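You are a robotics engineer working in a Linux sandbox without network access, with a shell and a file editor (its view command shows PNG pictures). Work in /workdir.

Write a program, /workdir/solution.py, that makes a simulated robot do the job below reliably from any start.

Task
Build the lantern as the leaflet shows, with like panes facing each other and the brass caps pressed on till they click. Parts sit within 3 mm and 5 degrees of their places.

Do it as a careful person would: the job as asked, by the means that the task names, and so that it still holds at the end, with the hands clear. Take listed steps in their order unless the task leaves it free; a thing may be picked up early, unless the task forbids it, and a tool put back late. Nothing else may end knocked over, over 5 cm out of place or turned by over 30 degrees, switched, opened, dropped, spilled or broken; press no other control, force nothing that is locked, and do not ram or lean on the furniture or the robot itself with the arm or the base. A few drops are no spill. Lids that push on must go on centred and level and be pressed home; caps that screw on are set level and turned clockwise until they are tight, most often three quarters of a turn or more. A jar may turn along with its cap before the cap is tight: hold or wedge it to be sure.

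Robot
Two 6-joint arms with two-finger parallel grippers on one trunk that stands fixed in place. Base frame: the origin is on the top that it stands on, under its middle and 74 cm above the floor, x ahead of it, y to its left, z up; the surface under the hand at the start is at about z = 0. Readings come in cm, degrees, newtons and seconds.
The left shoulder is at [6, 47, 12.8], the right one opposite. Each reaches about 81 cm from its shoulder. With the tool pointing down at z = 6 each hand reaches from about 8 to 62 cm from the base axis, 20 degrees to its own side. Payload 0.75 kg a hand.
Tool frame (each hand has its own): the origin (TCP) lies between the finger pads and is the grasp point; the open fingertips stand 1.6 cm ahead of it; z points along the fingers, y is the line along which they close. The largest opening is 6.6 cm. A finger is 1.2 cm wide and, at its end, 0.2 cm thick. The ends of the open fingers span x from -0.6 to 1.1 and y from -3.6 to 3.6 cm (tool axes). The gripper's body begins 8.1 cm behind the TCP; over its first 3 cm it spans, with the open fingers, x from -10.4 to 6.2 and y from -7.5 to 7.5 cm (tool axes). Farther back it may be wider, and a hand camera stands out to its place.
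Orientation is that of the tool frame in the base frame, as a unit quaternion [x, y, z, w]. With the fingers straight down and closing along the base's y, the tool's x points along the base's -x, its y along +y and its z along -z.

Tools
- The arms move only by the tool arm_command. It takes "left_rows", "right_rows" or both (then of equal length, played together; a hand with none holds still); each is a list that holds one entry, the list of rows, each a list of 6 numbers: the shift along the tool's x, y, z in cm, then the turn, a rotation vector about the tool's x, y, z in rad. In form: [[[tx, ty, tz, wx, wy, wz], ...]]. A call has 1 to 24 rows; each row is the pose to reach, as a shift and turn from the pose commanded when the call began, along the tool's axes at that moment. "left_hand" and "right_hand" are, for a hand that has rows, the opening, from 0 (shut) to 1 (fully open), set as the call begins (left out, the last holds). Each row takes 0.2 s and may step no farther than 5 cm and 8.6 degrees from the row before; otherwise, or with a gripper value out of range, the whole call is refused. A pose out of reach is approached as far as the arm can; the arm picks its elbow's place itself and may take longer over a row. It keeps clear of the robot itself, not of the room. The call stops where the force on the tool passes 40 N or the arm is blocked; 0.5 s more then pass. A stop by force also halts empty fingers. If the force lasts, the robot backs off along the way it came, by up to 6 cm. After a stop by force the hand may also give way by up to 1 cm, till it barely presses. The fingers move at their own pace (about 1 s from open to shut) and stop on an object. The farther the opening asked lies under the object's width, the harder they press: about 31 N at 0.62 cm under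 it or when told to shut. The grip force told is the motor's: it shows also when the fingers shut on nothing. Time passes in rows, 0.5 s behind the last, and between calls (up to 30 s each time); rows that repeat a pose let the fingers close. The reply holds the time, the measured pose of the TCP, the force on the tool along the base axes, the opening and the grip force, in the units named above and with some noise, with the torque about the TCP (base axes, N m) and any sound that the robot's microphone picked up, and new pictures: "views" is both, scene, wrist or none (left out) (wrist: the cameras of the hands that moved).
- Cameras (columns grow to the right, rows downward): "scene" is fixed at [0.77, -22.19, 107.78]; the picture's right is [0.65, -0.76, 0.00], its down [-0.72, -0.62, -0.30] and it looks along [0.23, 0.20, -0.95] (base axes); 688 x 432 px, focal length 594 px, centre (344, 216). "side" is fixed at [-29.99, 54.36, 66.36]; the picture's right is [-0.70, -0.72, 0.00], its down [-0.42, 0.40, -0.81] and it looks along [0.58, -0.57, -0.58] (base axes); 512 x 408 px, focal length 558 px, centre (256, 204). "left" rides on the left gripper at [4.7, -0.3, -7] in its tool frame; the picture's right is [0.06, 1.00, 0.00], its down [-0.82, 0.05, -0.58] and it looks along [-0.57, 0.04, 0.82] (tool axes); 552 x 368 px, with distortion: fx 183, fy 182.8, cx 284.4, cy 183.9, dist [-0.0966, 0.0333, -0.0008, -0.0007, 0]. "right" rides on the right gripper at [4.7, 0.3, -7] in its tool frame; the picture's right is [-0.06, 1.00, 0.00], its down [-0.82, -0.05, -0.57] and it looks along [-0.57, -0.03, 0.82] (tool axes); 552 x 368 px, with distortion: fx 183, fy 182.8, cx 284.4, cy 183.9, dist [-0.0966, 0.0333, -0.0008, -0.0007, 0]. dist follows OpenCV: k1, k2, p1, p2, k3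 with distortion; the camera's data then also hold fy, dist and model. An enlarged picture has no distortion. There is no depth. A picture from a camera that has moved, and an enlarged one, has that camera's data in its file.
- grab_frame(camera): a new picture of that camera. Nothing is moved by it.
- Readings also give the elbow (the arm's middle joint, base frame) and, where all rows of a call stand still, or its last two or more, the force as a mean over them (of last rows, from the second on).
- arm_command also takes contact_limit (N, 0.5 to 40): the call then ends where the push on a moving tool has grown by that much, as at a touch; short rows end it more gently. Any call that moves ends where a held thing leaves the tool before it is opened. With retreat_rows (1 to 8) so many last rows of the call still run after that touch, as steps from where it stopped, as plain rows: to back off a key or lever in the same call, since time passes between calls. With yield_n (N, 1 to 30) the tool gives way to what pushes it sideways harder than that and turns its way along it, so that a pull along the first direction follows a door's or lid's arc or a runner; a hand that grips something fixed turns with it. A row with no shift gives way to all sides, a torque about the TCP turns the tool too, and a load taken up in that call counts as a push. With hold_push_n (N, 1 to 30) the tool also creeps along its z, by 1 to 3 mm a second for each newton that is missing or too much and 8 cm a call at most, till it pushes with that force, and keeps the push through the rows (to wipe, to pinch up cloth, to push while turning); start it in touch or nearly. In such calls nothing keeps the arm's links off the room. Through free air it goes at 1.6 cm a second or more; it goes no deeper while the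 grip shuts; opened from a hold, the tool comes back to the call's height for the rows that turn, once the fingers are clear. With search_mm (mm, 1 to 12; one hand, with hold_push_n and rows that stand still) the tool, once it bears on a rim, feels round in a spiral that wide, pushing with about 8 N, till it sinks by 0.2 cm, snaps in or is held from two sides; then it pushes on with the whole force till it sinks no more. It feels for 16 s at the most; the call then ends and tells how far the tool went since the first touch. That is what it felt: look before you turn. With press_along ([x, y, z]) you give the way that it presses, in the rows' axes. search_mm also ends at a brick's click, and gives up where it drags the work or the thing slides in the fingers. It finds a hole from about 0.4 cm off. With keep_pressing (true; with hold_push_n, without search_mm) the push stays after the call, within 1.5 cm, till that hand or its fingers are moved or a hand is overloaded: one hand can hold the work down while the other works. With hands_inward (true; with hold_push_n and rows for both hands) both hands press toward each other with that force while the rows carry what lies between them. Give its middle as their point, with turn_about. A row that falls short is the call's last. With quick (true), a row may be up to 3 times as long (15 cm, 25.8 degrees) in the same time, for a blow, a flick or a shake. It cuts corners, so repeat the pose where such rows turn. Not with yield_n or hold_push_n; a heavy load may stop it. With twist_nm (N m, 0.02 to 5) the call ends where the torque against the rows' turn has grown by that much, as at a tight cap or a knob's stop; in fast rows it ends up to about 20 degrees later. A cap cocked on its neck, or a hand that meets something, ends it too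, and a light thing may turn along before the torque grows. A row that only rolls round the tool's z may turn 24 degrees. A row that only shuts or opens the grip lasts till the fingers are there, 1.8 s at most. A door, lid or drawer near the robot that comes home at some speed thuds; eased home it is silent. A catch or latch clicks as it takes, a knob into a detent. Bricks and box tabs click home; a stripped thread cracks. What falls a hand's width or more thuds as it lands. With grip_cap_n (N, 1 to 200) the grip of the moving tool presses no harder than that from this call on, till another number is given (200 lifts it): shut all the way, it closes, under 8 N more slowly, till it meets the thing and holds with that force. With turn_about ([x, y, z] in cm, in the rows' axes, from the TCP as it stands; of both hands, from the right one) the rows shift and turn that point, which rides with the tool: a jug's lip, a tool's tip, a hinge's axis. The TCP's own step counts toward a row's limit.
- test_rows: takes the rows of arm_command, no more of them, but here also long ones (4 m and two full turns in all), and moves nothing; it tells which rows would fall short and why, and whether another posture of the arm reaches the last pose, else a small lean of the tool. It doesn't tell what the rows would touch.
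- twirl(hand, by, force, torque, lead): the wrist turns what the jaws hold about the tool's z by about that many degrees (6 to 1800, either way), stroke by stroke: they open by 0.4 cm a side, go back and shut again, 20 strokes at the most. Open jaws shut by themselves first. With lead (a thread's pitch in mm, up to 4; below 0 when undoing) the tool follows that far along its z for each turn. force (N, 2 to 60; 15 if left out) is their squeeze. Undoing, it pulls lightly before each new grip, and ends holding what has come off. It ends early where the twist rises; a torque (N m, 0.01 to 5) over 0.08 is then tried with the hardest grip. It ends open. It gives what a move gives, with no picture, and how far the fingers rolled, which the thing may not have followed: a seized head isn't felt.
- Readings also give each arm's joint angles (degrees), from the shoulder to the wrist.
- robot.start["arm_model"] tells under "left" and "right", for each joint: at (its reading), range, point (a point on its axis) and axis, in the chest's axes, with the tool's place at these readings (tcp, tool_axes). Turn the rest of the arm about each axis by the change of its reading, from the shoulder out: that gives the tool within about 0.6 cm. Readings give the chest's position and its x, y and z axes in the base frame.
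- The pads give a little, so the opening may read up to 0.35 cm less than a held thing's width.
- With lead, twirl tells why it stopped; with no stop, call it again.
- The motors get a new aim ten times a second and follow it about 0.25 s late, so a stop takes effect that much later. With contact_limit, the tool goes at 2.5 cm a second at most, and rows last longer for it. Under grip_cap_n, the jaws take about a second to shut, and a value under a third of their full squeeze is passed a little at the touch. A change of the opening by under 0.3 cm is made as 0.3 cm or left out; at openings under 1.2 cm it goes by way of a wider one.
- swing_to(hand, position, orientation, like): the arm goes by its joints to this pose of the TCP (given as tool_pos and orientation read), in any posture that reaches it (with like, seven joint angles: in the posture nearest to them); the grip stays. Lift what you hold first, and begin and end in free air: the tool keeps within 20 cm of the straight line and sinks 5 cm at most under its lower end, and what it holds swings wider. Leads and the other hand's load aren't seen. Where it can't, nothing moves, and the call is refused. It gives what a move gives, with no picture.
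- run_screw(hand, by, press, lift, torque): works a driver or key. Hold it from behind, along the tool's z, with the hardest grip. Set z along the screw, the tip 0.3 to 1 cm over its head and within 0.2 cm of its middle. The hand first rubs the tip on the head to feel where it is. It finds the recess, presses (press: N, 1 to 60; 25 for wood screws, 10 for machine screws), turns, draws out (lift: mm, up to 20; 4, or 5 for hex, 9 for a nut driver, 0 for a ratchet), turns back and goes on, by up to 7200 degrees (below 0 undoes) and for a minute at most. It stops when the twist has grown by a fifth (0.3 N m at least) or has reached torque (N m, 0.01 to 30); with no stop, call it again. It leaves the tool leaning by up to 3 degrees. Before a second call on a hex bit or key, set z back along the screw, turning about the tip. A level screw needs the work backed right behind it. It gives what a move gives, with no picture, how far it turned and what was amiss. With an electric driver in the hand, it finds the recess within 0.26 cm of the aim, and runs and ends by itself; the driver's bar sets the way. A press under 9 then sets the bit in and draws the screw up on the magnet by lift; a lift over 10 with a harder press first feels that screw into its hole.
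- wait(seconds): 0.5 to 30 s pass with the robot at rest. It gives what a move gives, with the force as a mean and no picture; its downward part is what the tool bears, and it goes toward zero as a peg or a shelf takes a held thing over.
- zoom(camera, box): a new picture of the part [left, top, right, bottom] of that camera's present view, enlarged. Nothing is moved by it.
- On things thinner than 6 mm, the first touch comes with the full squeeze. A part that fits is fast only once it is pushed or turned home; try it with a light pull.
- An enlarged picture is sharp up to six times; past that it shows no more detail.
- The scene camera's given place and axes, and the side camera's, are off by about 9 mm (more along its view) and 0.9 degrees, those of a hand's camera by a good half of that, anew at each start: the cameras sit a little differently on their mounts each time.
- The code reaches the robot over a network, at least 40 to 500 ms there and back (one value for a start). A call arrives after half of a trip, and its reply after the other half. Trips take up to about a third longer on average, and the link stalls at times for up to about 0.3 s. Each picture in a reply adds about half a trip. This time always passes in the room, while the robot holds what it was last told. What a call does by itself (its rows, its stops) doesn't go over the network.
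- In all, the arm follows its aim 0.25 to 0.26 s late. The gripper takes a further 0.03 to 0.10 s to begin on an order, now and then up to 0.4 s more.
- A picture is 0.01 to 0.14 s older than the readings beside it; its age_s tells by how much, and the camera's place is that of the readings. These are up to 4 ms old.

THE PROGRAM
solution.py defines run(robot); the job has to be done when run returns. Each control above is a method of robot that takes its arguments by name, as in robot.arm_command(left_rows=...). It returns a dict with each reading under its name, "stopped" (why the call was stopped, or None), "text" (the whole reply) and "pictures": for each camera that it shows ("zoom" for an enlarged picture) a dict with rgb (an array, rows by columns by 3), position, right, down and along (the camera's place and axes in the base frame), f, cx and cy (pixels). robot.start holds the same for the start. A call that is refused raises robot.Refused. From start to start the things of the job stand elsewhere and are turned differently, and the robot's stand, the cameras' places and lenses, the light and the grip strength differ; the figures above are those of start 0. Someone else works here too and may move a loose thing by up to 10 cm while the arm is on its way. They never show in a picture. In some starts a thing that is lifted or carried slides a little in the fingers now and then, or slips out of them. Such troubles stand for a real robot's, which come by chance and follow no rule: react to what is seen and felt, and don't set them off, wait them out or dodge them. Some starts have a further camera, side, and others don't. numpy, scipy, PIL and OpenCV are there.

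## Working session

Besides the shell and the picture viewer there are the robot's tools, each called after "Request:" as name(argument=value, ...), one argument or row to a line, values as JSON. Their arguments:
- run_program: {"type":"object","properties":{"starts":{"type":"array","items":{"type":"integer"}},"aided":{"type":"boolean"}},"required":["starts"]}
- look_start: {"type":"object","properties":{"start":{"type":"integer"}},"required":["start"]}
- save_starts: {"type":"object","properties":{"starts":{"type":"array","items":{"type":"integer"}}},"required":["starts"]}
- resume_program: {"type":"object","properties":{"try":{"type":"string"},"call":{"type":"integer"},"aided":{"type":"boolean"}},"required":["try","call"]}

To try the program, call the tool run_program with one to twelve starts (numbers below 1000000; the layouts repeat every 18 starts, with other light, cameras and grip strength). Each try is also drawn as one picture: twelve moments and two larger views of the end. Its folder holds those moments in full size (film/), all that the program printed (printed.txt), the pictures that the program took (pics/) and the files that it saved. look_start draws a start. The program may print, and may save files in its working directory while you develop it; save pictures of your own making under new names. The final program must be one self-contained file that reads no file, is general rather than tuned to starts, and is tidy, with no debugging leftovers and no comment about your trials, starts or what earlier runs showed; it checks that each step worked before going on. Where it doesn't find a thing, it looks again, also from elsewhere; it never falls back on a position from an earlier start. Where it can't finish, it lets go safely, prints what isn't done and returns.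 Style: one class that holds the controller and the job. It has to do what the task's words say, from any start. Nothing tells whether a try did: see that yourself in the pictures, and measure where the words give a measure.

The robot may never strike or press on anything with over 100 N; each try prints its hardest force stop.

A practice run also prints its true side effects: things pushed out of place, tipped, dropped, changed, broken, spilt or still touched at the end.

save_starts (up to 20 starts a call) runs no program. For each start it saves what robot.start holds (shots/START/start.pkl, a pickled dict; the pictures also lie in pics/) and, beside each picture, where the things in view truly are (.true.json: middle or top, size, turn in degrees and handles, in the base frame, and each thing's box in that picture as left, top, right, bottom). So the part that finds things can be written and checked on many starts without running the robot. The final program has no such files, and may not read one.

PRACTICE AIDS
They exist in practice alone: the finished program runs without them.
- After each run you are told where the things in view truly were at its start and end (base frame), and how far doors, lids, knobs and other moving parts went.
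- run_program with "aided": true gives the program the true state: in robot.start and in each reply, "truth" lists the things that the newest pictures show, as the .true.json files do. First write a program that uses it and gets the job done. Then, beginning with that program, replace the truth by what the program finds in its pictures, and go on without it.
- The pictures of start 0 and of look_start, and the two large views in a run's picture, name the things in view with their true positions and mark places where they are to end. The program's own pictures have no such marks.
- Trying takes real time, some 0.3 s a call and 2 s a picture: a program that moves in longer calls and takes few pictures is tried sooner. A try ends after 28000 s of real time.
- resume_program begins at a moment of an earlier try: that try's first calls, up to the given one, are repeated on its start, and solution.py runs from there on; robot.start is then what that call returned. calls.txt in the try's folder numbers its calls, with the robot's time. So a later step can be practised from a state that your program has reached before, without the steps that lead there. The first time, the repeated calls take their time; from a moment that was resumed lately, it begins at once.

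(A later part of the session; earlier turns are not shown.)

```bash
cd /workdir; sed -n '/FIT post/,/FIT cap/p' runs/043_start235/log.txt | grep -v "<settle>\|<travel>\|<post_hand>\|<lower>" | cut -c1-200 | head -130
```

```text
FIT post [ 8.5 23.   3.2] ('left', np.float64(1.25), array([ 0.  ,  0.47, -0.88]), array([-0.  ,  0.88,  0.47]))
  [54] t=249 left 0.69/737 d0.06 | post 0.69/91 [ 0.01 -0.02 -0.    0.08 -0.06  0.33]
   inspect post 0.69 0.62
   shut 2.09
  <take> t=227..256 cpu 1.2 -> True
  [55] t=281 left 0.68/433 d0.10 right 0.75/599 d0.07 scene 0.67/717 d0.34 side 0.66/713 d0.39 | post 0.71/1057 [ 0.15  0.06  0.12 -0.03 -0.74  0.12] base 0.71/483 [ 0.02  0.02 -0.    0.01  0.   -0.  
  [56] t=287 left 0.65/374 d0.10 right 0.70/561 d0.10 scene 0.67/707 d0.38 side 0.70/707 d0.53 | post 0.70/1072 [-0.02  0.02  0.    0.06  0.01 -0.03] base 0.71/462 [ 0.    0.01 -0.01  0.01 -0.    0.01
   entered [-0.01  0.01 -1.02] [ 3.  -3.4  5.4]
  [57] t=295 left 0.65/409 d0.12 right 0.71/534 d0.11 scene 0.64/673 d0.41 | post 0.65/797 [ 0.02  0.13 -0.06  0.78  0.18 -0.07] base 0.66/302 [ 0.   -0.01 -0.    0.    0.    0.01]
   down [ 0.02 -0.02  0.  ] [ 5.1 -7.4 10.6]
  <put> t=258..295 cpu 7.2 -> True
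  [58] t=303 left 0.67/679 d0.10 right 0.67/715 d0.07 scene 0.67/872 d0.33 side 0.63/865 d0.39 | post 0.72/733 [-0.01 -0.05  0.07 -0.11 -0.17  0.39] base 0.69/585 [-0.01 -0.01  0.    0.   -0.01 -0.11]
   sits post 0.72 [ 0.02 -0.03  0.06 -0.11 -0.17  0.5 ]
  <sits> t=303..303 cpu 1.8 -> True
  <fit> t=227..303 cpu 10.3 -> True
ROOM lid [ -4.83 -16.     1.33] 0.06
ROOM cap [-14.21  -1.88   1.48] 0.92
ROOM cap [-0.09 10.92  1.47] 1.7
STATE 135 t=303
FIT post [ 8.5 16.5  3.2] ('left', np.float64(0.19), array([-0.26,  0.  , -0.97]), array([ 0.97, -0.  , -0.26]))
  [59] t=323 left 0.68/995 d0.06 | post 0.78/131 [-0.02 -0.02 -0.01  0.09  0.05 -0.2 ]
   inspect post 0.78 0.92
   shut 2.11
  <take> t=303..330 cpu 1.0 -> True
  [60] t=354 left 0.66/635 d0.07 right 0.71/809 d0.08 scene 0.67/651 d0.11 side 0.69/836 d0.10 | post 0.70/642 [-0.02 -0.05  0.13  0.04  0.36 -0.02] base 0.62/639 [-0.    0.    0.01 -0.    0.    0.04]
  [61] t=361 left 0.67/552 d0.07 right 0.68/741 d0.06 scene 0.66/653 d0.06 side 0.68/827 d0.14 | post 0.69/676 [ 0.02 -0.04  0.   -0.07 -0.04 -0.07] base 0.59/628 [ 0.    0.    0.   -0.   -0.    0.02]
   entered [-0.02 -0.1  -0.79] [  7.5 -20.3   3.6]
  [62] t=372 left 0.65/483 d0.10 right 0.63/592 d0.07 | post 0.67/349 [-0.01  0.05  0.01  0.26  0.04 -0.25] base 0.56/354 [ 0.01 -0.02  0.   -0.   -0.   -0.06]
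   down [ 0.01 -0.01  0.04] [ 1.6 -5.2  8.6]
  <put> t=332..372 cpu 6.6 -> True
  [63] t=378 left 0.68/842 d0.11 right 0.69/994 d0.07 scene 0.67/928 d0.19 side 0.66/988 d0.35 | post 0.65/568 [-0.   -0.01  0.04 -0.07 -0.03 -0.1 ] base 0.60/642 [ 0.    0.02 -0.    0.01 -0.    0.04]
   sits post 0.65 [-0.01 -0.02  0.04 -0.08 -0.03 -0.14]
  <sits> t=378..378 cpu 1.9 -> True
  <fit> t=303..378 cpu 9.6 -> True
ROOM lid [ -4.83 -16.     1.33] 0.06
ROOM cap [-14.21  -1.88   1.48] 0.92
ROOM cap [-0.09 10.92  1.47] 1.7
STATE 174 t=378
FIT post [ 8.5 29.5  3.2] ('left', np.float64(0.19), array([ 0.26,  0.  , -0.97]), array([-0.97,  0.  , -0.26]))
  [64] t=394 left 0.71/604 d0.06 | post 0.75/92 [ 0.01 -0.02 -0.    0.1   0.07 -0.11]
   inspect post 0.75 0.92
   shut 2.11
  <take> t=378..400 cpu 0.7 -> True
  [65] t=411 left 0.67/652 d0.09 right 0.74/1035 d0.13 scene 0.69/741 d0.37 side 0.72/836 d0.32 | post 0.69/853 [-0.06  0.07  0.11 -0.09  0.49 -0.53] base 0.72/615 [-0.01 -0.02  0.   -0.    0.    0.03
  [66] t=417 left 0.64/588 d0.10 right 0.74/1031 d0.12 scene 0.68/754 d0.39 side 0.71/838 d0.34 | post 0.68/864 [ 0.03 -0.01  0.   -0.04 -0.09  0.06] base 0.70/597 [ 0.    0.    0.   -0.    0.    0.02
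   entered [ 0.03 -0.04 -0.85] [ 2.  -3.5  5.2]
  [67] t=427 left 0.63/469 d0.08 right 0.73/938 d0.10 scene 0.69/781 d0.35 side 0.70/814 d0.36 | post 0.68/783 [-0.02  0.04 -0.03  0.35 -0.02  0.23] base 0.68/591 [-0.01  0.    0.   -0.    0.    0.01]
   down [ 0.05 -0.01  0.04] [ 3.4 -3.8 12.2]
  <put> t=402..427 cpu 6.6 -> True
  [68] t=434 left 0.69/810 d0.08 right 0.72/1095 d0.11 scene 0.70/858 d0.44 side 0.65/1053 d0.40 | post 0.69/753 [ 0.02  0.02  0.04 -0.09 -0.12  0.13] base 0.68/501 [ 0.   -0.01 -0.   -0.   -0.   -0.0
   sits post 0.69 [ 0.01  0.03  0.04 -0.09 -0.12  0.19]
  <sits> t=434..434 cpu 2.0 -> True
  <fit> t=378..434 cpu 9.4 -> True
ROOM lid [ -4.83 -16.     1.33] 0.05
ROOM cap [-14.21  -1.88   1.48] 0.93
ROOM cap [-0.09 10.92  1.47] 1.7
STATE 209 t=434
FIT post [ 8.5 36.   3.2] ('left', np.float64(0.08), array([ 0.,  0., -1.]), array([-1.,  0., -0.]))
  [69] t=450 left 0.69/380 d0.10 | post 0.70/94 [ 0.01  0.03  0.   -0.04  0.08 -0.08]
   inspect post 0.70 0.92
   shut 2.09
  <take> t=434..456 cpu 0.6 -> True
  [70] t=468 left 0.66/397 d0.06 right 0.74/819 d0.11 scene 0.67/668 d0.24 side 0.70/934 d0.21 | post 0.68/703 [ 0.03  0.    0.08 -0.46 -0.29  0.22] base 0.67/705 [ 0.    0.01 -0.    0.01  0.   -0.03]
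  [71] t=474 left 0.64/405 d0.04 right 0.75/817 d0.12 scene 0.66/684 d0.23 side 0.70/903 d0.23 | post 0.69/704 [ 0.   -0.04  0.02 -0.03  0.06  0.05] base 0.65/700 [-0.    0.    0.    0.01  0.   -0.01]
   entered [ 0.01 -0.01 -0.91] [ 0.6 -3.4  5.3]
  [72] t=481 left 0.61/367 d0.05 right 0.74/744 d0.13 | post 0.73/414 [-0.04  0.07 -0.01  0.35  0.19 -0.07] base 0.60/231 [-0.01 -0.02  0.    0.    0.    0.01]
   down [-0.    0.01  0.04] [  2.5 -10.5  15.6]
  <put> t=458..481 cpu 6.0 -> True
  [73] t=488 left 0.69/848 d0.13 right 0.72/1082 d0.09 scene 0.66/1052 d0.50 side 0.65/1094 d0.26 | post 0.63/650 [-0.01  0.06  0.04 -0.19 -0.12 -0.36] base 0.59/567 [ 0.02  0.03 -0.   -0.   -0.   -0.
   sits post 0.63 [-0.03  0.02  0.04 -0.19 -0.12 -0.36]
  <sits> t=488..488 cpu 2.0 -> True
  <fit> t=434..488 cpu 8.7 -> True
STATE 240 t=488
FIT pane [  7.5 -16.5   1.4] ('right', np.float64(1.39), array([ 0.47,  0.  , -0.88]), array([0.88, 0.  , 0.47]))
  [74] t=501 right 0.63/740 d0.16 | pane 0.68/80 [-0.03 -0.01 -0.    0.2  -0.03  0.06]
   inspect pane 0.68 0.94
   shut 0.5
  <take> t=488..509 cpu 0.9 -> True
  [75] t=528 left 0.74/1023 d0.07 right 0.60/1022 d0.20 side 0.68/866 d0.52 | pane 0.74/414 [ 0.15  0.02  0.2  -0.28 -0.08 -0.29] base 0.70/138 [-0.01  0.    0.   -0.   -0.    0.04] post 0.72/310 [-0.
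  [76] t=534 left 0.73/883 d0.05 right 0.62/1018 d0.22 side 0.68/787 d0.49 | pane 0.72/433 [ 0.   -0.02  0.   -0.06 -0.04  0.07] base 0.70/161 [-0.  0.  0. -0. -0. -0.] post 0.72/344 [0.   0.01 0.   0
   entered [-0.1   0.02 -0.98] [ 4.5 19.5  4.6]
  [77] t=548 left 0.69/838 d0.08 right 0.67/1308 d0.17 | pane 0.63/157 [-0.06 -0.21 -0.18 -1.3   0.35 -0.1 ] base 0.54/159 [ 0.01 -0.01 -0.   -0.   -0.   -0.02] post 0.64/147 [ 0.    0.01 -0.   -0.17 
   down [ 0.09 -0.2   0.26] [ 0.7  5.7 13.2]
  <put> t=511..548 cpu 4.7 -> True
  [78] t=554 left 0.67/1022 d0.08 right 0.66/1340 d0.22 | pane 0.70/147 [-0.02  0.03  0.37  0.62 -0.22  0.04] base 0.56/176 [ 0.   -0.01 -0.   -0.    0.    0.02] post 0.72/191 [ 0.01 -0.01  0.    0.06
   sits pane 0.70 [-0.01  0.05  0.37  0.62 -0.22  0.09]
  <sits> t=554..554 cpu 0.9 -> False
  [79] t=554 scene 0.69/883 d0.39 side 0.58/1112 d0.36 left 0.60/1011 d0.06 | 
   likeliest pane 5 score 0.91 tint 0.94 [0.08 4.42 9.33] [0.   0.11 0.99] ['scene', 'side', 'left']
   likeliest pane 1 score 0.89 tint 0.92 [0.13 4.33 9.34] [0.01 0.13 0.99] ['scene', 'side', 'left']
  <examine> t=554..554 cpu 4.0 -> True
  <search> t=554..554 cpu 4.0 -> True
FIT pane [0.1  3.63 4.19] ('left', np.float64(0.49), array([ 0.26,  0.  , -0.97]), array([-0.97,  0.  , -0.26]))
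  [82] t=574 left 0.68/1215 d0.10 | pane 0.73/44 [-0.    0.03 -0.   -0.06 -0.01  0.2 ]
   inspect pane 0.73 0.92
   shut 0.6
  <take> t=554..580 cpu 1.1 -> True
  [83] t=595 left 0.62/1109 d0.12 right 0.47/777 d0.13 scene 0.44/836 d0.59 | pane 0.67/344 [-0.03  0.26  0.14  0.87 -0.34  0.38] base 0.64/146 [-0.01 -0.04 -0.    0.    0.    0.01] post 0.13/368 [ 0.
  [84] t=600 left 0.62/1093 d0.11 right 0.41/760 d0.16 | pane 0.69/276 [ 0.01 -0.07 -0.11 -0.34 -0.13 -0.3 ] base 0.62/93 [ 0.01  0.   -0.    0.   -0.    0.02] post 0.11/236 [ 0.02 -0.01  0.    0.09  
   entered [-0.01 -0.01 -0.91] [  7.6 -20.2   7.9]
  [85] t=612 left 0.55/1010 d0.09 right 0.46/925 d0.15 | pane 0.67/56 [-0.03 -0.02  0.02  0.19  0.18 -0.35] base 0.70/120 [-0.04  0.03  0.    0.   -0.    0.1 ] post 0.23/360 [ 0.06  0.04 -0.   -0.13  
   down [-0.07 -0.04 -0.06] [ 1.3 -4.   5.9]
  <put> t=587..612 cpu 3.9 -> True
  [86] t=618 left 0.58/1140 d0.11 right 0.52/1135 d0.21 | pane 0.65/92 [ 0.   -0.03 -0.06  0.37 -0.11 -0.42] base 0.70/145 [ 0.01 -0.02  0.    0.    0.    0.01] post 0.18/294 [ 0.02  0.04  0.   -0.33 
   sits pane 0.65 [-0.05 -0.1  -0.06  0.37 -0.11  0.03]
  <sits> t=618..618 cpu 0.8 -> True
  <fit> t=488..618 cpu 19.0 -> True
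STATE 311 t=618
FIT pane [  7.5 -22.7   1.4] ('right', np.float64(0.37), array([ 0.26,  0.  , -0.97]), array([-0.97,  0.  , -0.26]))
  [87] t=626 right 0.62/679 d0.08 | pane 0.72/88 [-0.03 -0.01  0.   -0.04 -0.07  0.08]
   inspect pane 0.72 0.76
   shut 0.5
  <take> t=618..632 cpu 0.7 -> True
  [88] t=652 left 0.58/997 d0.09 right 0.58/942 d0.20 side 0.59/648 d0.53 | pane 0.69/427 [0.12 0.15 0.21 0.45 0.08 0.33] base 0.63/86 [ 0.01  0.03  0.   -0.   -0.   -0.11] post 0.71/450 [ 0.01  0.02 
  [89] t=657 left 0.58/1118 d0.11 right 0.57/934 d0.18 side 0.56/722 d0.60 | pane 0.67/472 [-0.02 -0.02  0.03  0.04  0.09 -0.02] base 0.67/83 [-0.01  0.01  0.   -0.   -0.   -0.14] post 0.73/469 [-0.01
   entered [ 0.09  0.13 -0.89] [10.2 13.   5.5]
  [90] t=668 left 0.56/988 d0.16 right 0.51/715 d0.09 | pane 0.69/49 [-0.03 -0.11 -0.31 -0.84 -0.24 -0.12] base 0.67/157 [-0.04 -0.02  0.    0.    0.    0.11] post 0.69/257 [-0.   -0.    0.01  0.06  0
   down [ 0.12  0.13 -0.09] [ 4.2  6.5 13.5]
  <put> t=634..668 cpu 4.5 -> True
  [91] t=674 left 0.59/1084 d0.11 right 0.54/839 d0.16 | pane 0.74/80 [-0.01  0.   -0.2   0.42 -0.1  -0.9 ] base 0.66/167 [ 0.01 -0.04  0.   -0.   -0.    0.02] post 0.73/209 [ 0.   -0.   -0.   -0.03 -
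   sits pane 0.74 [-0.1   0.   -0.2   0.42 -0.1   0.21]
  <sits> t=674..674 cpu 0.8 -> True
  <fit> t=618..674 cpu 6.4 -> True
STATE 341 t=674
FIT pane [  7.5 -28.9   1.4] ('right', np.float64(0.08), array([ 0.,  0., -1.]), array([-1.,  0., -0.]))
  [92] t=682 right 0.52/386 d0.05 | pane 0.73/63 [-0.02 -0.01  0.    0.04 -0.02 -0.27]
   inspect pane 0.73 0.94
   shut 0.5
  <take> t=674..690 cpu 0.7 -> True
  [93] t=696 left 0.67/646 d0.13 right 0.54/1124 d0.14 scene 0.51/621 d0.21 side 0.61/732 d0.46 | pane 0.66/516 [ 0.13  0.08  0.24 -0.28 -0.01  0.03] base 0.73/173 [ 0.05  0.06  0.   -0.   -0.   -0.02
```

View /workdir/runs/043_start235/film.png

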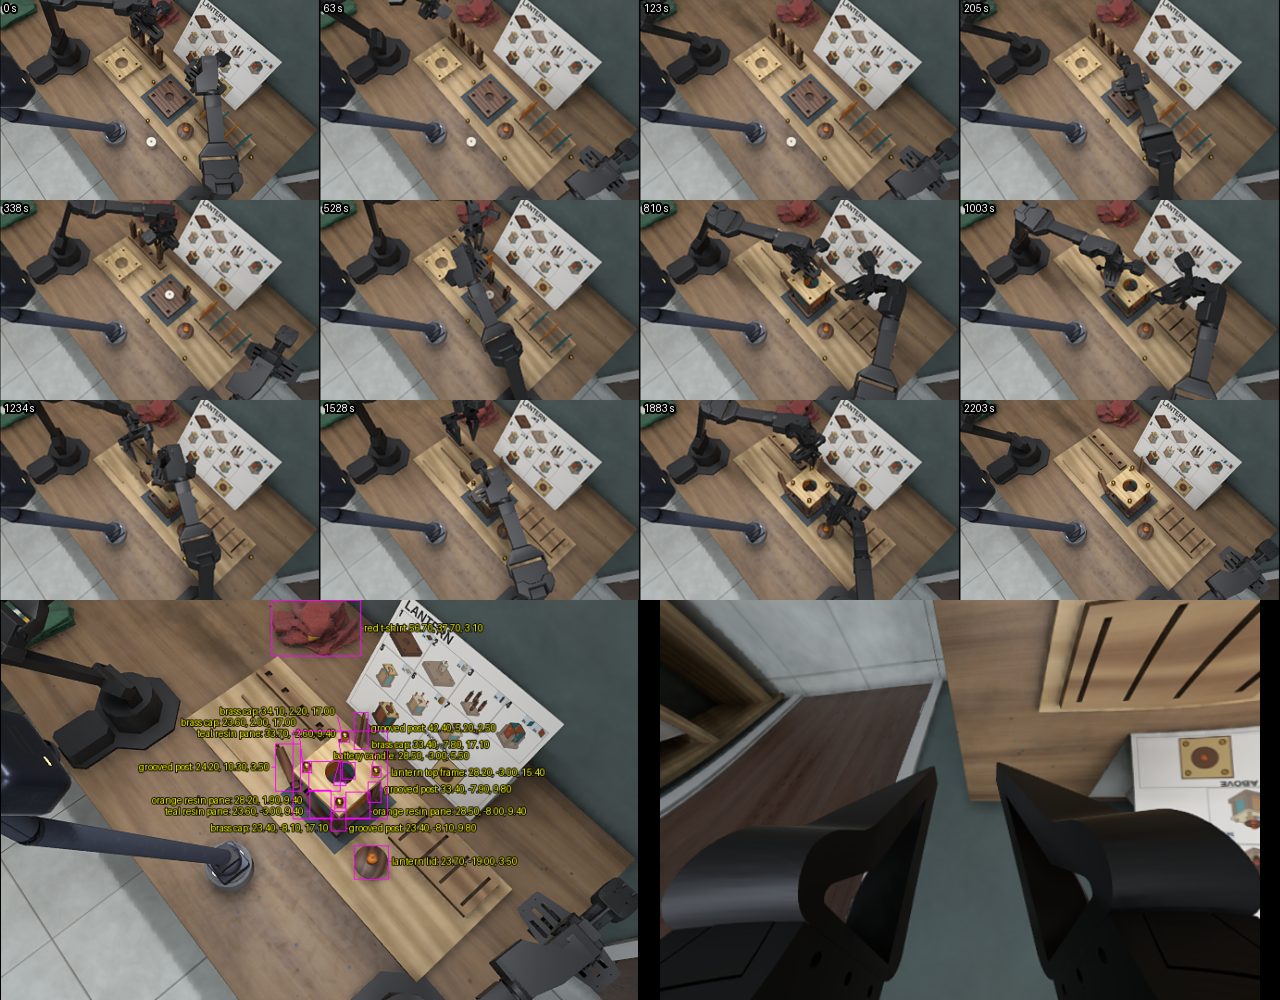

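```bash
cd /workdir; cat src/z_debug.py | sed -n 1,140p; ls runs/043_start235/ runs/043_start235/pics | head -30; cat pv.py
```

```text
# ======== development hooks
import pickle, time, os, traceback, copy
np.set_printoptions(precision=2, suppress=True, linewidth=200)
DBG = Record(n=0, clock=0, me=None, save=True)
def overlay(view, bodies, sc=1, step=4, col=(0, 255, 0), im=None):
    if im is None: im = cv2.resize(view.rgb[:, :, ::-1], None, fx=sc, fy=sc, interpolation=cv2.INTER_CUBIC)
    for b in bodies:
        p, d = visible_edges(view, b, bodies, step)
        for u in project(view, apply(b.T, p)) * sc: im[int(u[1]), int(u[0])] = col
    return im
def deg6(o): return np.r_[o[:3], np.degrees(o[3:])]
def slim(v):
    return Record(**{k: x for k, x in vars(v).items() if k not in ('maps', 'image')})
_adjust = adjust
def adjust(views, bodies, free, *a, **k):
    _adjust(views, bodies, free, *a, **k)
    if not DBG.save: return
    DBG.n += 1
    os.makedirs('ov', exist_ok=True)
    print('  [%d] t=%.0f' % (DBG.n, DBG.clock), ' '.join('%s %.2f/%d d%.2f' % (v.name, v.match, v.count, np.linalg.norm(offset(v.T, v.prior)[:3])) for v in views),
          '|', ' '.join('%s %.2f/%d %s' % (b.kind, b.match, b.count, deg6(offset(b.T, b.prior))) for b in free))
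    cv2.imwrite('ov/%03d.jpg' % DBG.n, np.hstack([cv2.copyMakeBorder(overlay(v, bodies), 0, max(w.size[1] for w in views) - v.size[1], 0, 0, 0) for v in views]), [cv2.IMWRITE_JPEG_QUALITY, 92, cv2.IMWRITE_JPEG_SAMPLING_FACTOR, cv2.IMWRITE_JPEG_SAMPLING_FACTOR_444])
_read = LanternBuilder.read
def read(self, reply):
    DBG.clock = reply['clock']; DBG.last = reply
    extra = [l for l in reply['text'].split('\n') if l.strip() and not (l.startswith(('left_', 'right_', 'chest', 'clock')) or 'joints allow' in l or 'head pan' in l or 'stops so far' in l)]
    if reply['stopped'] or extra: print('  !! t=%.0f' % DBG.clock, reply['stopped'], extra)
    _read(self, reply)
LanternBuilder.read = read
def quiet(name):
    f = getattr(LanternBuilder, name)
    def g(self, *a, **k):
        old, DBG.save = DBG.save, False
        try: return f(self, *a, **k)
        finally: DBG.save = old
    setattr(LanternBuilder, name, g)
quiet('find_board')
import sys
_log = open('log.txt', 'w', buffering=1)
_print = print
def print(*a, **k): _print(*a, file=_log, **k)
def add_truth(me):
    th = me.robot.start['truth']; b = np.array([t for t in th if t['name'] == 'lantern base'][0]['centre']) * [1, 1, 0]
    for t in th:
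        k = t['name'].split()[-1]
        if k in ROUND and t['tilt'] < 45: me.add(k, at(*(np.array(t['centre']) - b - UP * t['size'][2] / 2)))
def dump(me, name='state.pkl', **more):
    more.update(board_colours=me.board_colours)
    pickle.dump(dict(bodies=me.bodies, arms=me.arms, robot_pose=me.robot_pose, cameras=me.cameras, **more), open(name, 'wb'))

def tell_truth(me, body):
    th = DBG.truth
    if not th: return
    o = DBG.origin
    near = [t for t in th if t['name'].split()[-1] == body.kind]
    if not near: return
    c = apply(body.T, body.shape.centre)
    t = min(near, key=lambda t: np.linalg.norm(np.array(t['centre']) - o - c))
    print('      truth', body.kind, np.array(t['centre']) - o, 'yaw', t['yaw'], 'tilt', t['tilt'], '| est', c, 'yaw %.1f tilt %.1f' % (np.degrees(np.arctan2(body.T[1, 0], body.T[0, 0])), angle_between(body.T[:3, 2], UP)))
DBG.truth = None
_look = LanternBuilder.look
def look(self, *a, **k):
    zoom = self.robot.zoom
    def z(**kw):
        r = zoom(**kw); DBG.truth = r.get('truth'); DBG.clock = r.get('clock', DBG.clock); return r
    self.robot = Record(start=self.robot.start, zoom=z, real=self.robot)
    try: return _look(self, *a, **k)
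    finally: self.robot = self.robot.real
LanternBuilder.look = look
_measure = LanternBuilder.measure
def measure(self, views, doubts):
    _measure(self, views, doubts)
    if DBG.save and doubts: tell_truth(self, doubts[0][0])
LanternBuilder.measure = measure
def traced(name):
    f = getattr(LanternBuilder, name)
    def g(self, *a, **k):
        t0, c0 = DBG.clock, time.process_time()
        r = f(self, *a, **k)
        print('  <%s> t=%.0f..%.0f cpu %.1f -> %s' % (name, t0, DBG.clock, time.process_time() - c0, r if isinstance(r, (bool, float, np.bool_, type(None))) else '.'))
        return r
    setattr(LanternBuilder, name, g)
for _n in ('take', 'put', 'sits', 'settle', 'travel', 'post_hand', 'examine'): traced(_n)

_likeliest = LanternBuilder.likeliest
def likeliest(self, part, views, guesses, doubt):
    old, DBG.save = DBG.save, False
    try: s = _likeliest(self, part, views, guesses, doubt)
    finally: DBG.save = old
    if DBG.save:
        print('   likeliest', part.kind, len(guesses), 'score %.2f tint %.2f' % (s, self.tint_share(part, views)), apply(part.T, part.shape.centre), part.T[:3, 2], [v.name for v in views])
        DBG.n += 1
        if len(guesses) > 1 or part.kind == 'post' and doubt[0, 0] > 0.01: pickle.dump(dict(views=[slim(v) for v in views], guesses=guesses, doubt=doubt, part=part, bodies=self.bodies, colours=self.board_colours), open('ov/like%03d.pkl' % DBG.n, 'wb'))
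        if len(guesses) == 1 and doubt[0, 0] > 0.01: cv2.imwrite('ov/%03d_%s.jpg' % (DBG.n, part.kind), np.hstack([cv2.copyMakeBorder(overlay(v, [part]), 0, max(w.size[1] for w in views) - v.size[1], 0, 0, 0) for v in views]), [cv2.IMWRITE_JPEG_QUALITY, 92, cv2.IMWRITE_JPEG_SAMPLING_FACTOR, cv2.IMWRITE_JPEG_SAMPLING_FACTOR_444])
    return s
LanternBuilder.likeliest = likeliest

class Counting:
    def __init__(self, robot, n=0): self.real, self.start, self.Refused = robot, robot.start, robot.Refused; DBG.calls = n
    def __getattr__(self, name):
        f = getattr(self.real, name)
        def g(**k):
            DBG.calls += 1; return f(**k)
        return g
def snapshot(me):
    os.makedirs('st', exist_ok=True)
    pickle.dump({k: v for k, v in vars(me).items() if k != 'robot' and not callable(v)}, open('st/%04d.pkl' % DBG.calls, 'wb')); print('STATE', DBG.calls, 't=%.0f' % DBG.clock)
def restore(robot, run, n):
    me = LanternBuilder.__new__(LanternBuilder); vars(me).update(pickle.load(open('/workdir/runs/%s/st/%04d.pkl' % (run, n), 'rb')))
    me.robot = Counting(robot, n); return me
_fit = LanternBuilder.fit
def fit(self, part, site):
    if DBG.save: snapshot(self)
    return _fit(self, part, site)
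LanternBuilder.fit = fit
for _n in ('press', 'search', 'fit'): traced(_n)
def guarded(robot, job, me=None):
    me = me or LanternBuilder(Counting(robot)); t0 = time.process_time()
    th = robot.start.get('truth')
    if th:
        b = [t for t in th if t['name'] == 'lantern base']
        DBG.origin = np.array(b[0]['centre'] if b else inverse(me.robot_pose)[:3, 3].round(1)) * [1, 1, 0]
    try: job(me)
    except Exception: traceback.print_exc(file=_log); _print('EXC')
    finally:
        snapshot(me); L = open('log.txt').read()
        _print([l for l in L.split('\n') if l.startswith(('Not done', 'The lantern'))], 'snaps', L.count('heard: snap'), 'cpu %.0f' % (time.process_time() - t0))
def resumed(robot):
    import glob
    for f in sorted(glob.glob('/workdir/runs/*/st/*.pkl'), reverse=True):
        run, n = f.split('/')[3], int(f[-8:-4])
        try: C = [l.split() for l in open('/workdir/runs/%s/calls.txt' % run) if l[0].isdigit()]
        except OSError: continue
        c = [c for c in C if int(c[0]) == n]
        if c and abs(float(c[0][1]) - robot.start.get('clock', -1)) < 0.06:
            me = restore(robot, run, n)
            if abs(me.arms[0].q - np.delete(robot.start['left_joint angles'], 2)).max() < 0.5: print('RESUMED', run, n); return me
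def resumed_named(robot):
    return restore(robot, *[f(x) for f, x in zip((str, int), open('/workdir/v/n').read().split())])
runs/043_start235/:
calls.txt
film
film.png
log.txt
ov
pics
printed.txt
solution.py
st

runs/043_start235/pics:
000_left.json
000_left.png
000_right.json
000_right.png
000_scene.json
000_scene.png
000_side.json
000_side.png
008_zoom.json
008_zoom.png
012_zoom.json
012_zoom.png
015_zoom.json
015_zoom.png
017_zoom.json
017_zoom.png
022_zoom.json
022_zoom.png
import sys,cv2,numpy as np,glob
from sheet import sheet
d=sys.argv[1]; ims=[]
for n in sys.argv[2:]:
    f=glob.glob(f'{d}/pics/{int(n):03d}_*.png')
    if not f: continue
    im=cv2.imread(f[0]); cv2.putText(im,n,(5,28),0,1,(0,255,255),2); ims.append(im)
sheet(ims,'v/pv.png',cols=4,size=(400,270))
```

```bash
cd /workdir/runs/043_start235; ls ov | sed -n 70,90p | tr '\n' ' '; python3 - <<'E'
import cv2,numpy as np
ims=[cv2.imread('ov/%s.jpg'%n) for n in ('076','077','078')]
ims=[i[:368,:1104] for i in ims]
cv2.imwrite('/workdir/v/a.png',np.vstack(ims))
E
```

```text
076.jpg 077.jpg 078.jpg 079.jpg 081_pane.jpg 082.jpg 083.jpg 084.jpg 085.jpg 086.jpg 087.jpg 088.jpg 089.jpg 090.jpg 091.jpg 092.jpg 093.jpg 094.jpg 095.jpg 096.jpg 097.jpg 
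```

View /workdir/v/a.png

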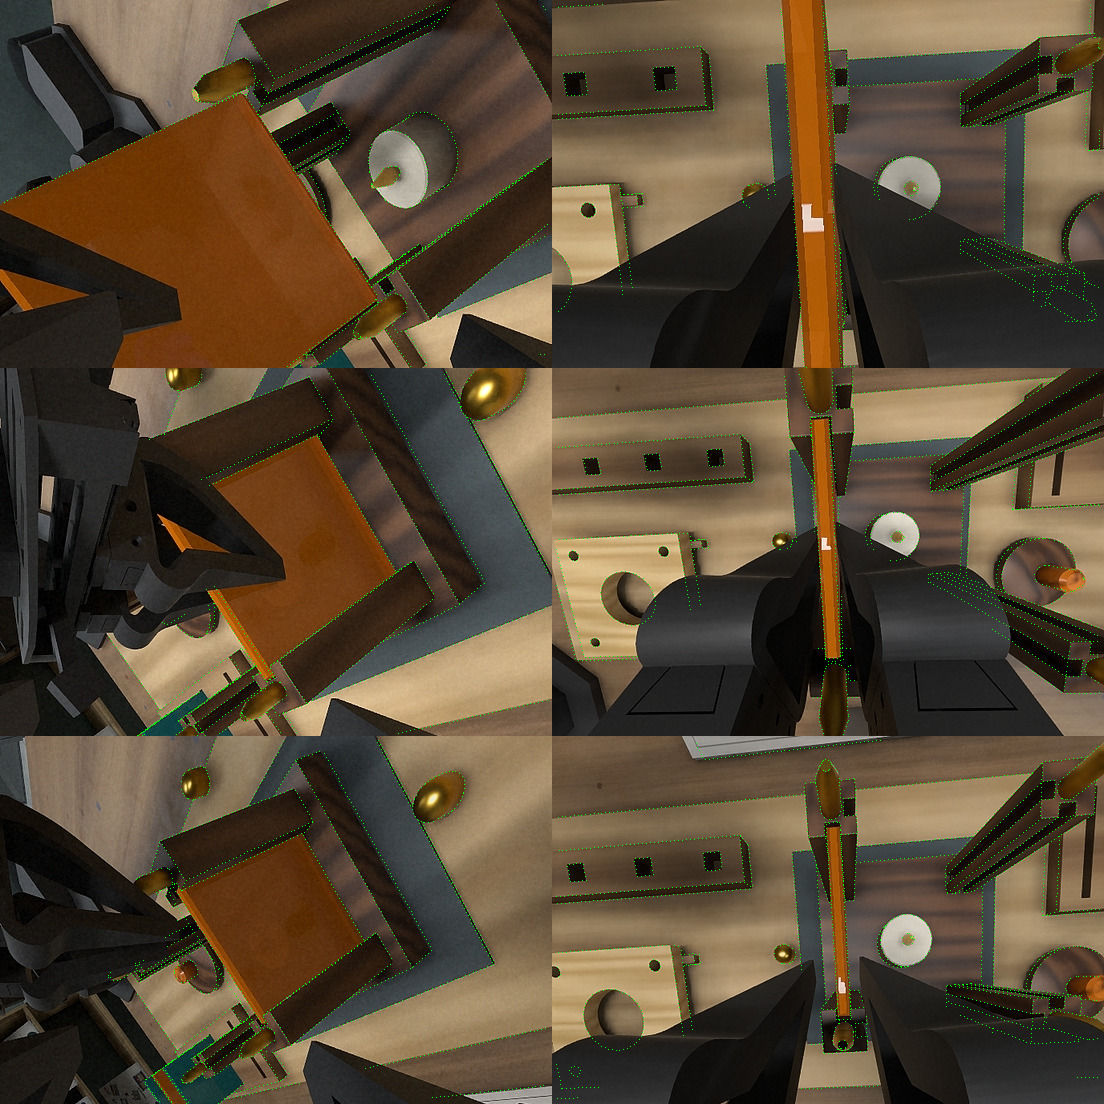

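```bash
cd /workdir; grep -n -B22 -A28 "52 N" runs/043_start238/log.txt | cut -c1-230 | grep -v "<post_hand>"
```

```text
404-  <travel> t=995..1008 cpu 0.7 -> True
406-  [111] t=1013 left 0.73/386 d0.18 right 0.66/355 d0.11 side 0.77/532 d0.19 | cap 0.70/147 [ 0.02 -0.05 -0.07 -0.31  0.44  0.02] base 0.67/14 [-0.    0.01 -0.   -0.    0.    0.03] frame 0.74/601 [-0.   -0.04  0.01  0.   -0.12 
407-  <settle> t=1013..1016 cpu 0.0 -> 0.05459565932116968
408-  <settle> t=1016..1019 cpu 0.0 -> 0.06899608366396431
409-  [112] t=1019 left 0.72/404 d0.17 right 0.63/312 d0.11 side 0.76/520 d0.22 | cap 0.67/152 [0.   0.   0.02 0.1  0.28 0.04] base 0.73/13 [-0.    0.   -0.   -0.    0.    0.01] frame 0.72/582 [-0.    0.    0.   -0.05 -0.03 -0.01]
410-  <settle> t=1019..1026 cpu 0.0 -> 0.07361866666262859
411-   entered [ 0.04  0.09 -0.66] [ 3.1  6.5 11.7]
412-   press 6 [-5.07  5.14 16.41] [ 2.1  6.5 12.7]
413-   press 9 [-5.07  5.11 16.37] [ 4.2  7.9 16.5]
414-  !! t=1032 None ['heard: snap']
415-   press 12 [-5.15  5.01 16.26] [-1.1 -0.6 16.3]
416-  <press> t=1030..1034 cpu 0.0 -> None
417-  <put> t=995..1034 cpu 3.5 -> True
418-  <fit> t=974..1038 cpu 8.4 -> True
419-STATE 499 t=1038
420-FIT cap [-15.88 -24.14   0.06] ('right', np.float64(2.17), array([-0.26, -0.04, -0.97]), array([ 0.96,  0.14, -0.26]))
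421-  <travel> t=1038..1045 cpu 0.2 -> True
422-  [113] t=1045 right 0.70/211 d0.06 | cap 0.73/30 [-0.06 -0.02 -0.01 -0.11  0.17  0.04]
423-   inspect cap 0.73 0.92
424-  <settle> t=1045..1048 cpu 0.0 -> 0.06169187624956559
425-  <settle> t=1048..1052 cpu 0.0 -> 0.1502792551364004
426:  !! t=1053 stopped in row 1 (right hand): the force on the tool passed its limit at 52 N (the readings are from after the stop); the commanded pose is now the measured one ['stopped in row 1 (right hand): the force on the too
427-   shut 2.89
428-  <take> t=1038..1057 cpu 0.7 -> False
431-  [114] t=1066 right 0.70/238 d0.10 left 0.71/263 d0.17 | 
432-   likeliest cap 1 score 1.01 tint 0.90 [-15.89 -24.47   1.12] [-0.02  0.02  1.  ] ['right', 'left']
433-   likeliest cap 1 score 1.01 tint 0.90 [-15.88 -24.47   1.12] [0.   0.02 1.  ] ['right', 'left']
434-  <examine> t=1057..1066 cpu 1.8 -> True
435-  <search> t=1057..1066 cpu 1.8 -> True
436-FIT cap [-15.88 -24.49   0.12] ('right', np.float64(2.48), array([-0.26,  0.01, -0.97]), array([-0.97,  0.03,  0.26]))
437-  <travel> t=1066..1083 cpu 2.0 -> True
438-  [117] t=1083 right 0.54/214 d0.03 | cap 0.76/30 [-0.    0.01 -0.01 -0.   -0.3   0.01]
439-   inspect cap 0.76 0.96
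440-  <settle> t=1083..1085 cpu 0.0 -> 0.0745194531313121
441-  <settle> t=1085..1087 cpu 0.0 -> 0.07673209808647313
442-   shut 1.7
443-  <take> t=1066..1089 cpu 2.4 -> True
444-  <travel> t=1091..1113 cpu 1.0 -> True
446-  [118] t=1119 left 0.72/591 d0.12 right 0.69/348 d0.09 side 0.77/280 d0.36 | cap 0.66/145 [-0.01 -0.02 -0.09 -0.3   0.15 -0.03] base 0.58/41 [ 0.02 -0.    0.    0.    0.    0.22] frame 0.77/607 [-0.01  0.01 -0.02 -0.03  0.04 
447-  <settle> t=1119..1123 cpu 0.0 -> 0.08731782129115921
448-  <settle> t=1123..1124 cpu 0.0 -> 0.055977064942174276
449-  [119] t=1124 left 0.73/569 d0.13 right 0.69/340 d0.09 | cap 0.67/133 [ 0.   -0.03 -0.03 -0.15 -0.02 -0.  ] base 0.60/42 [ 0.01 -0.   -0.    0.    0.    0.14] frame 0.75/408 [-0.01 -0.01 -0.   -0.03  0.05  0.01] post 0.68/41 
450-  <settle> t=1124..1129 cpu 0.0 -> 0.048072352140020445
451-   entered [ 0.05  0.07 -0.68] [10.  20.4  7.7]
452-   press 6 [ 4.99  5.09 16.35] [ 1.7  4.3 11.2]
453-   press 9 [ 4.97  5.1  16.32] [ 5.5 11.1 19.2]
454-  !! t=1135 None ['heard: snap']
```

```bash
cd /workdir; for d in runs/021_* runs/036_* runs/040_* runs/043_*; do awk -v d=$d '/^FIT|^REARR/{last=$0; if(w){print "   ->", substr($0,1,42); w=0}} /inspect/{ if ($3+0.3*$4<0.45) {print d, substr(last,1,42); w=1} }' $d/log.txt; done; echo; grep -h "sits pane" runs/04[03]_*/log.txt | tr -d '[]' | awk '{print $6}' | sort -n | uniq -c | tr '\n' ';'
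```

```text
runs/036_start214 FIT cap [ 11.03 -46.48   0.94] ('right', n
   -> FIT cap [ 15.17 -47.86   0.96] None
runs/036_start219 FIT cap [13.87 -8.97  1.29] ('right', np.f
   -> FIT cap [10.83 -4.21  1.48] ('right', np.f
runs/040_start222 FIT lid [ -4.63 -31.81   1.39] ('right', n
   -> FIT lid [ -6.53 -26.79   1.36] ('right', n
runs/040_start224 FIT cap [ 17.14 -28.32   0.04] ('right', n
   -> FIT cap [ 20.34 -34.79   0.11] ('right', n
runs/040_start226 FIT candle [-0.62 16.59  1.43] ('left', np
   -> FIT candle [-8.93 15.9   1.46] ('left', np
runs/040_start232 FIT cap [-14.13 -17.88   1.54] ('right', n
   -> FIT cap [ -8.32 -10.66   1.43] ('right', n
runs/043_start239 REARRANGE candle [-17.57  -3.75   1.91] [-
   -> FIT candle [-16.96   4.94   2.14] None
runs/043_start241 FIT candle [-18.71   7.19   0.08] ('right'
   -> FIT candle [-20.96  -2.07   0.14] ('right'
runs/043_start242 FIT cap [-10.61  -1.79   1.5 ] ('right', n
   -> FIT cap [-12.23   4.2    1.49] ('right', n

      2 -0.2;      1 -0.19;      3 -0.18;      3 -0.17;      7 -0.16;     11 -0.15;      4 -0.14;     13 -0.13;      6 -0.12;      5 -0.11;      5 -0.1;      4 -0.09;      6 -0.08;      7 -0.07;      4 -0.06;      5 -0.05;      1 -0.04;      1 -0.02;      1 0.;      2 0.02;      1 0.35;      1 0.37;
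```

```bash
cd /workdir; awk '$2>1044 && $2<1058' runs/043_start238/calls.txt | cut -c1-330; grep -n "52 N" runs/043_start238/log.txt | cut -c200-700; grep -l "sits pane.* 0.35 " runs/04[03]_*/log.txt; python3 - <<'E'
import cv2,numpy as np
ims=[cv2.imread('/workdir/runs/043_start238/ov/%s.jpg'%n) for n in ('113','117')]
cv2.imwrite('/workdir/v/a.png',np.hstack(ims))
E
```

```text
500 1045.4 s arm_command
501 1045.7 s zoom
502 1047.7 s arm_command
503 1049.6 s arm_command
504 1050.7 s arm_command
505 1051.9 s arm_command
506 1053.0 s arm_command
507 1054.0 s swing_to
508 1055.6 s arm_command
509 1057.4 s arm_command
ght hand): the force on the tool passed its limit at 52 N (the readings are from after the stop); the commanded pose is now the measured one']
runs/040_start231/log.txt
```

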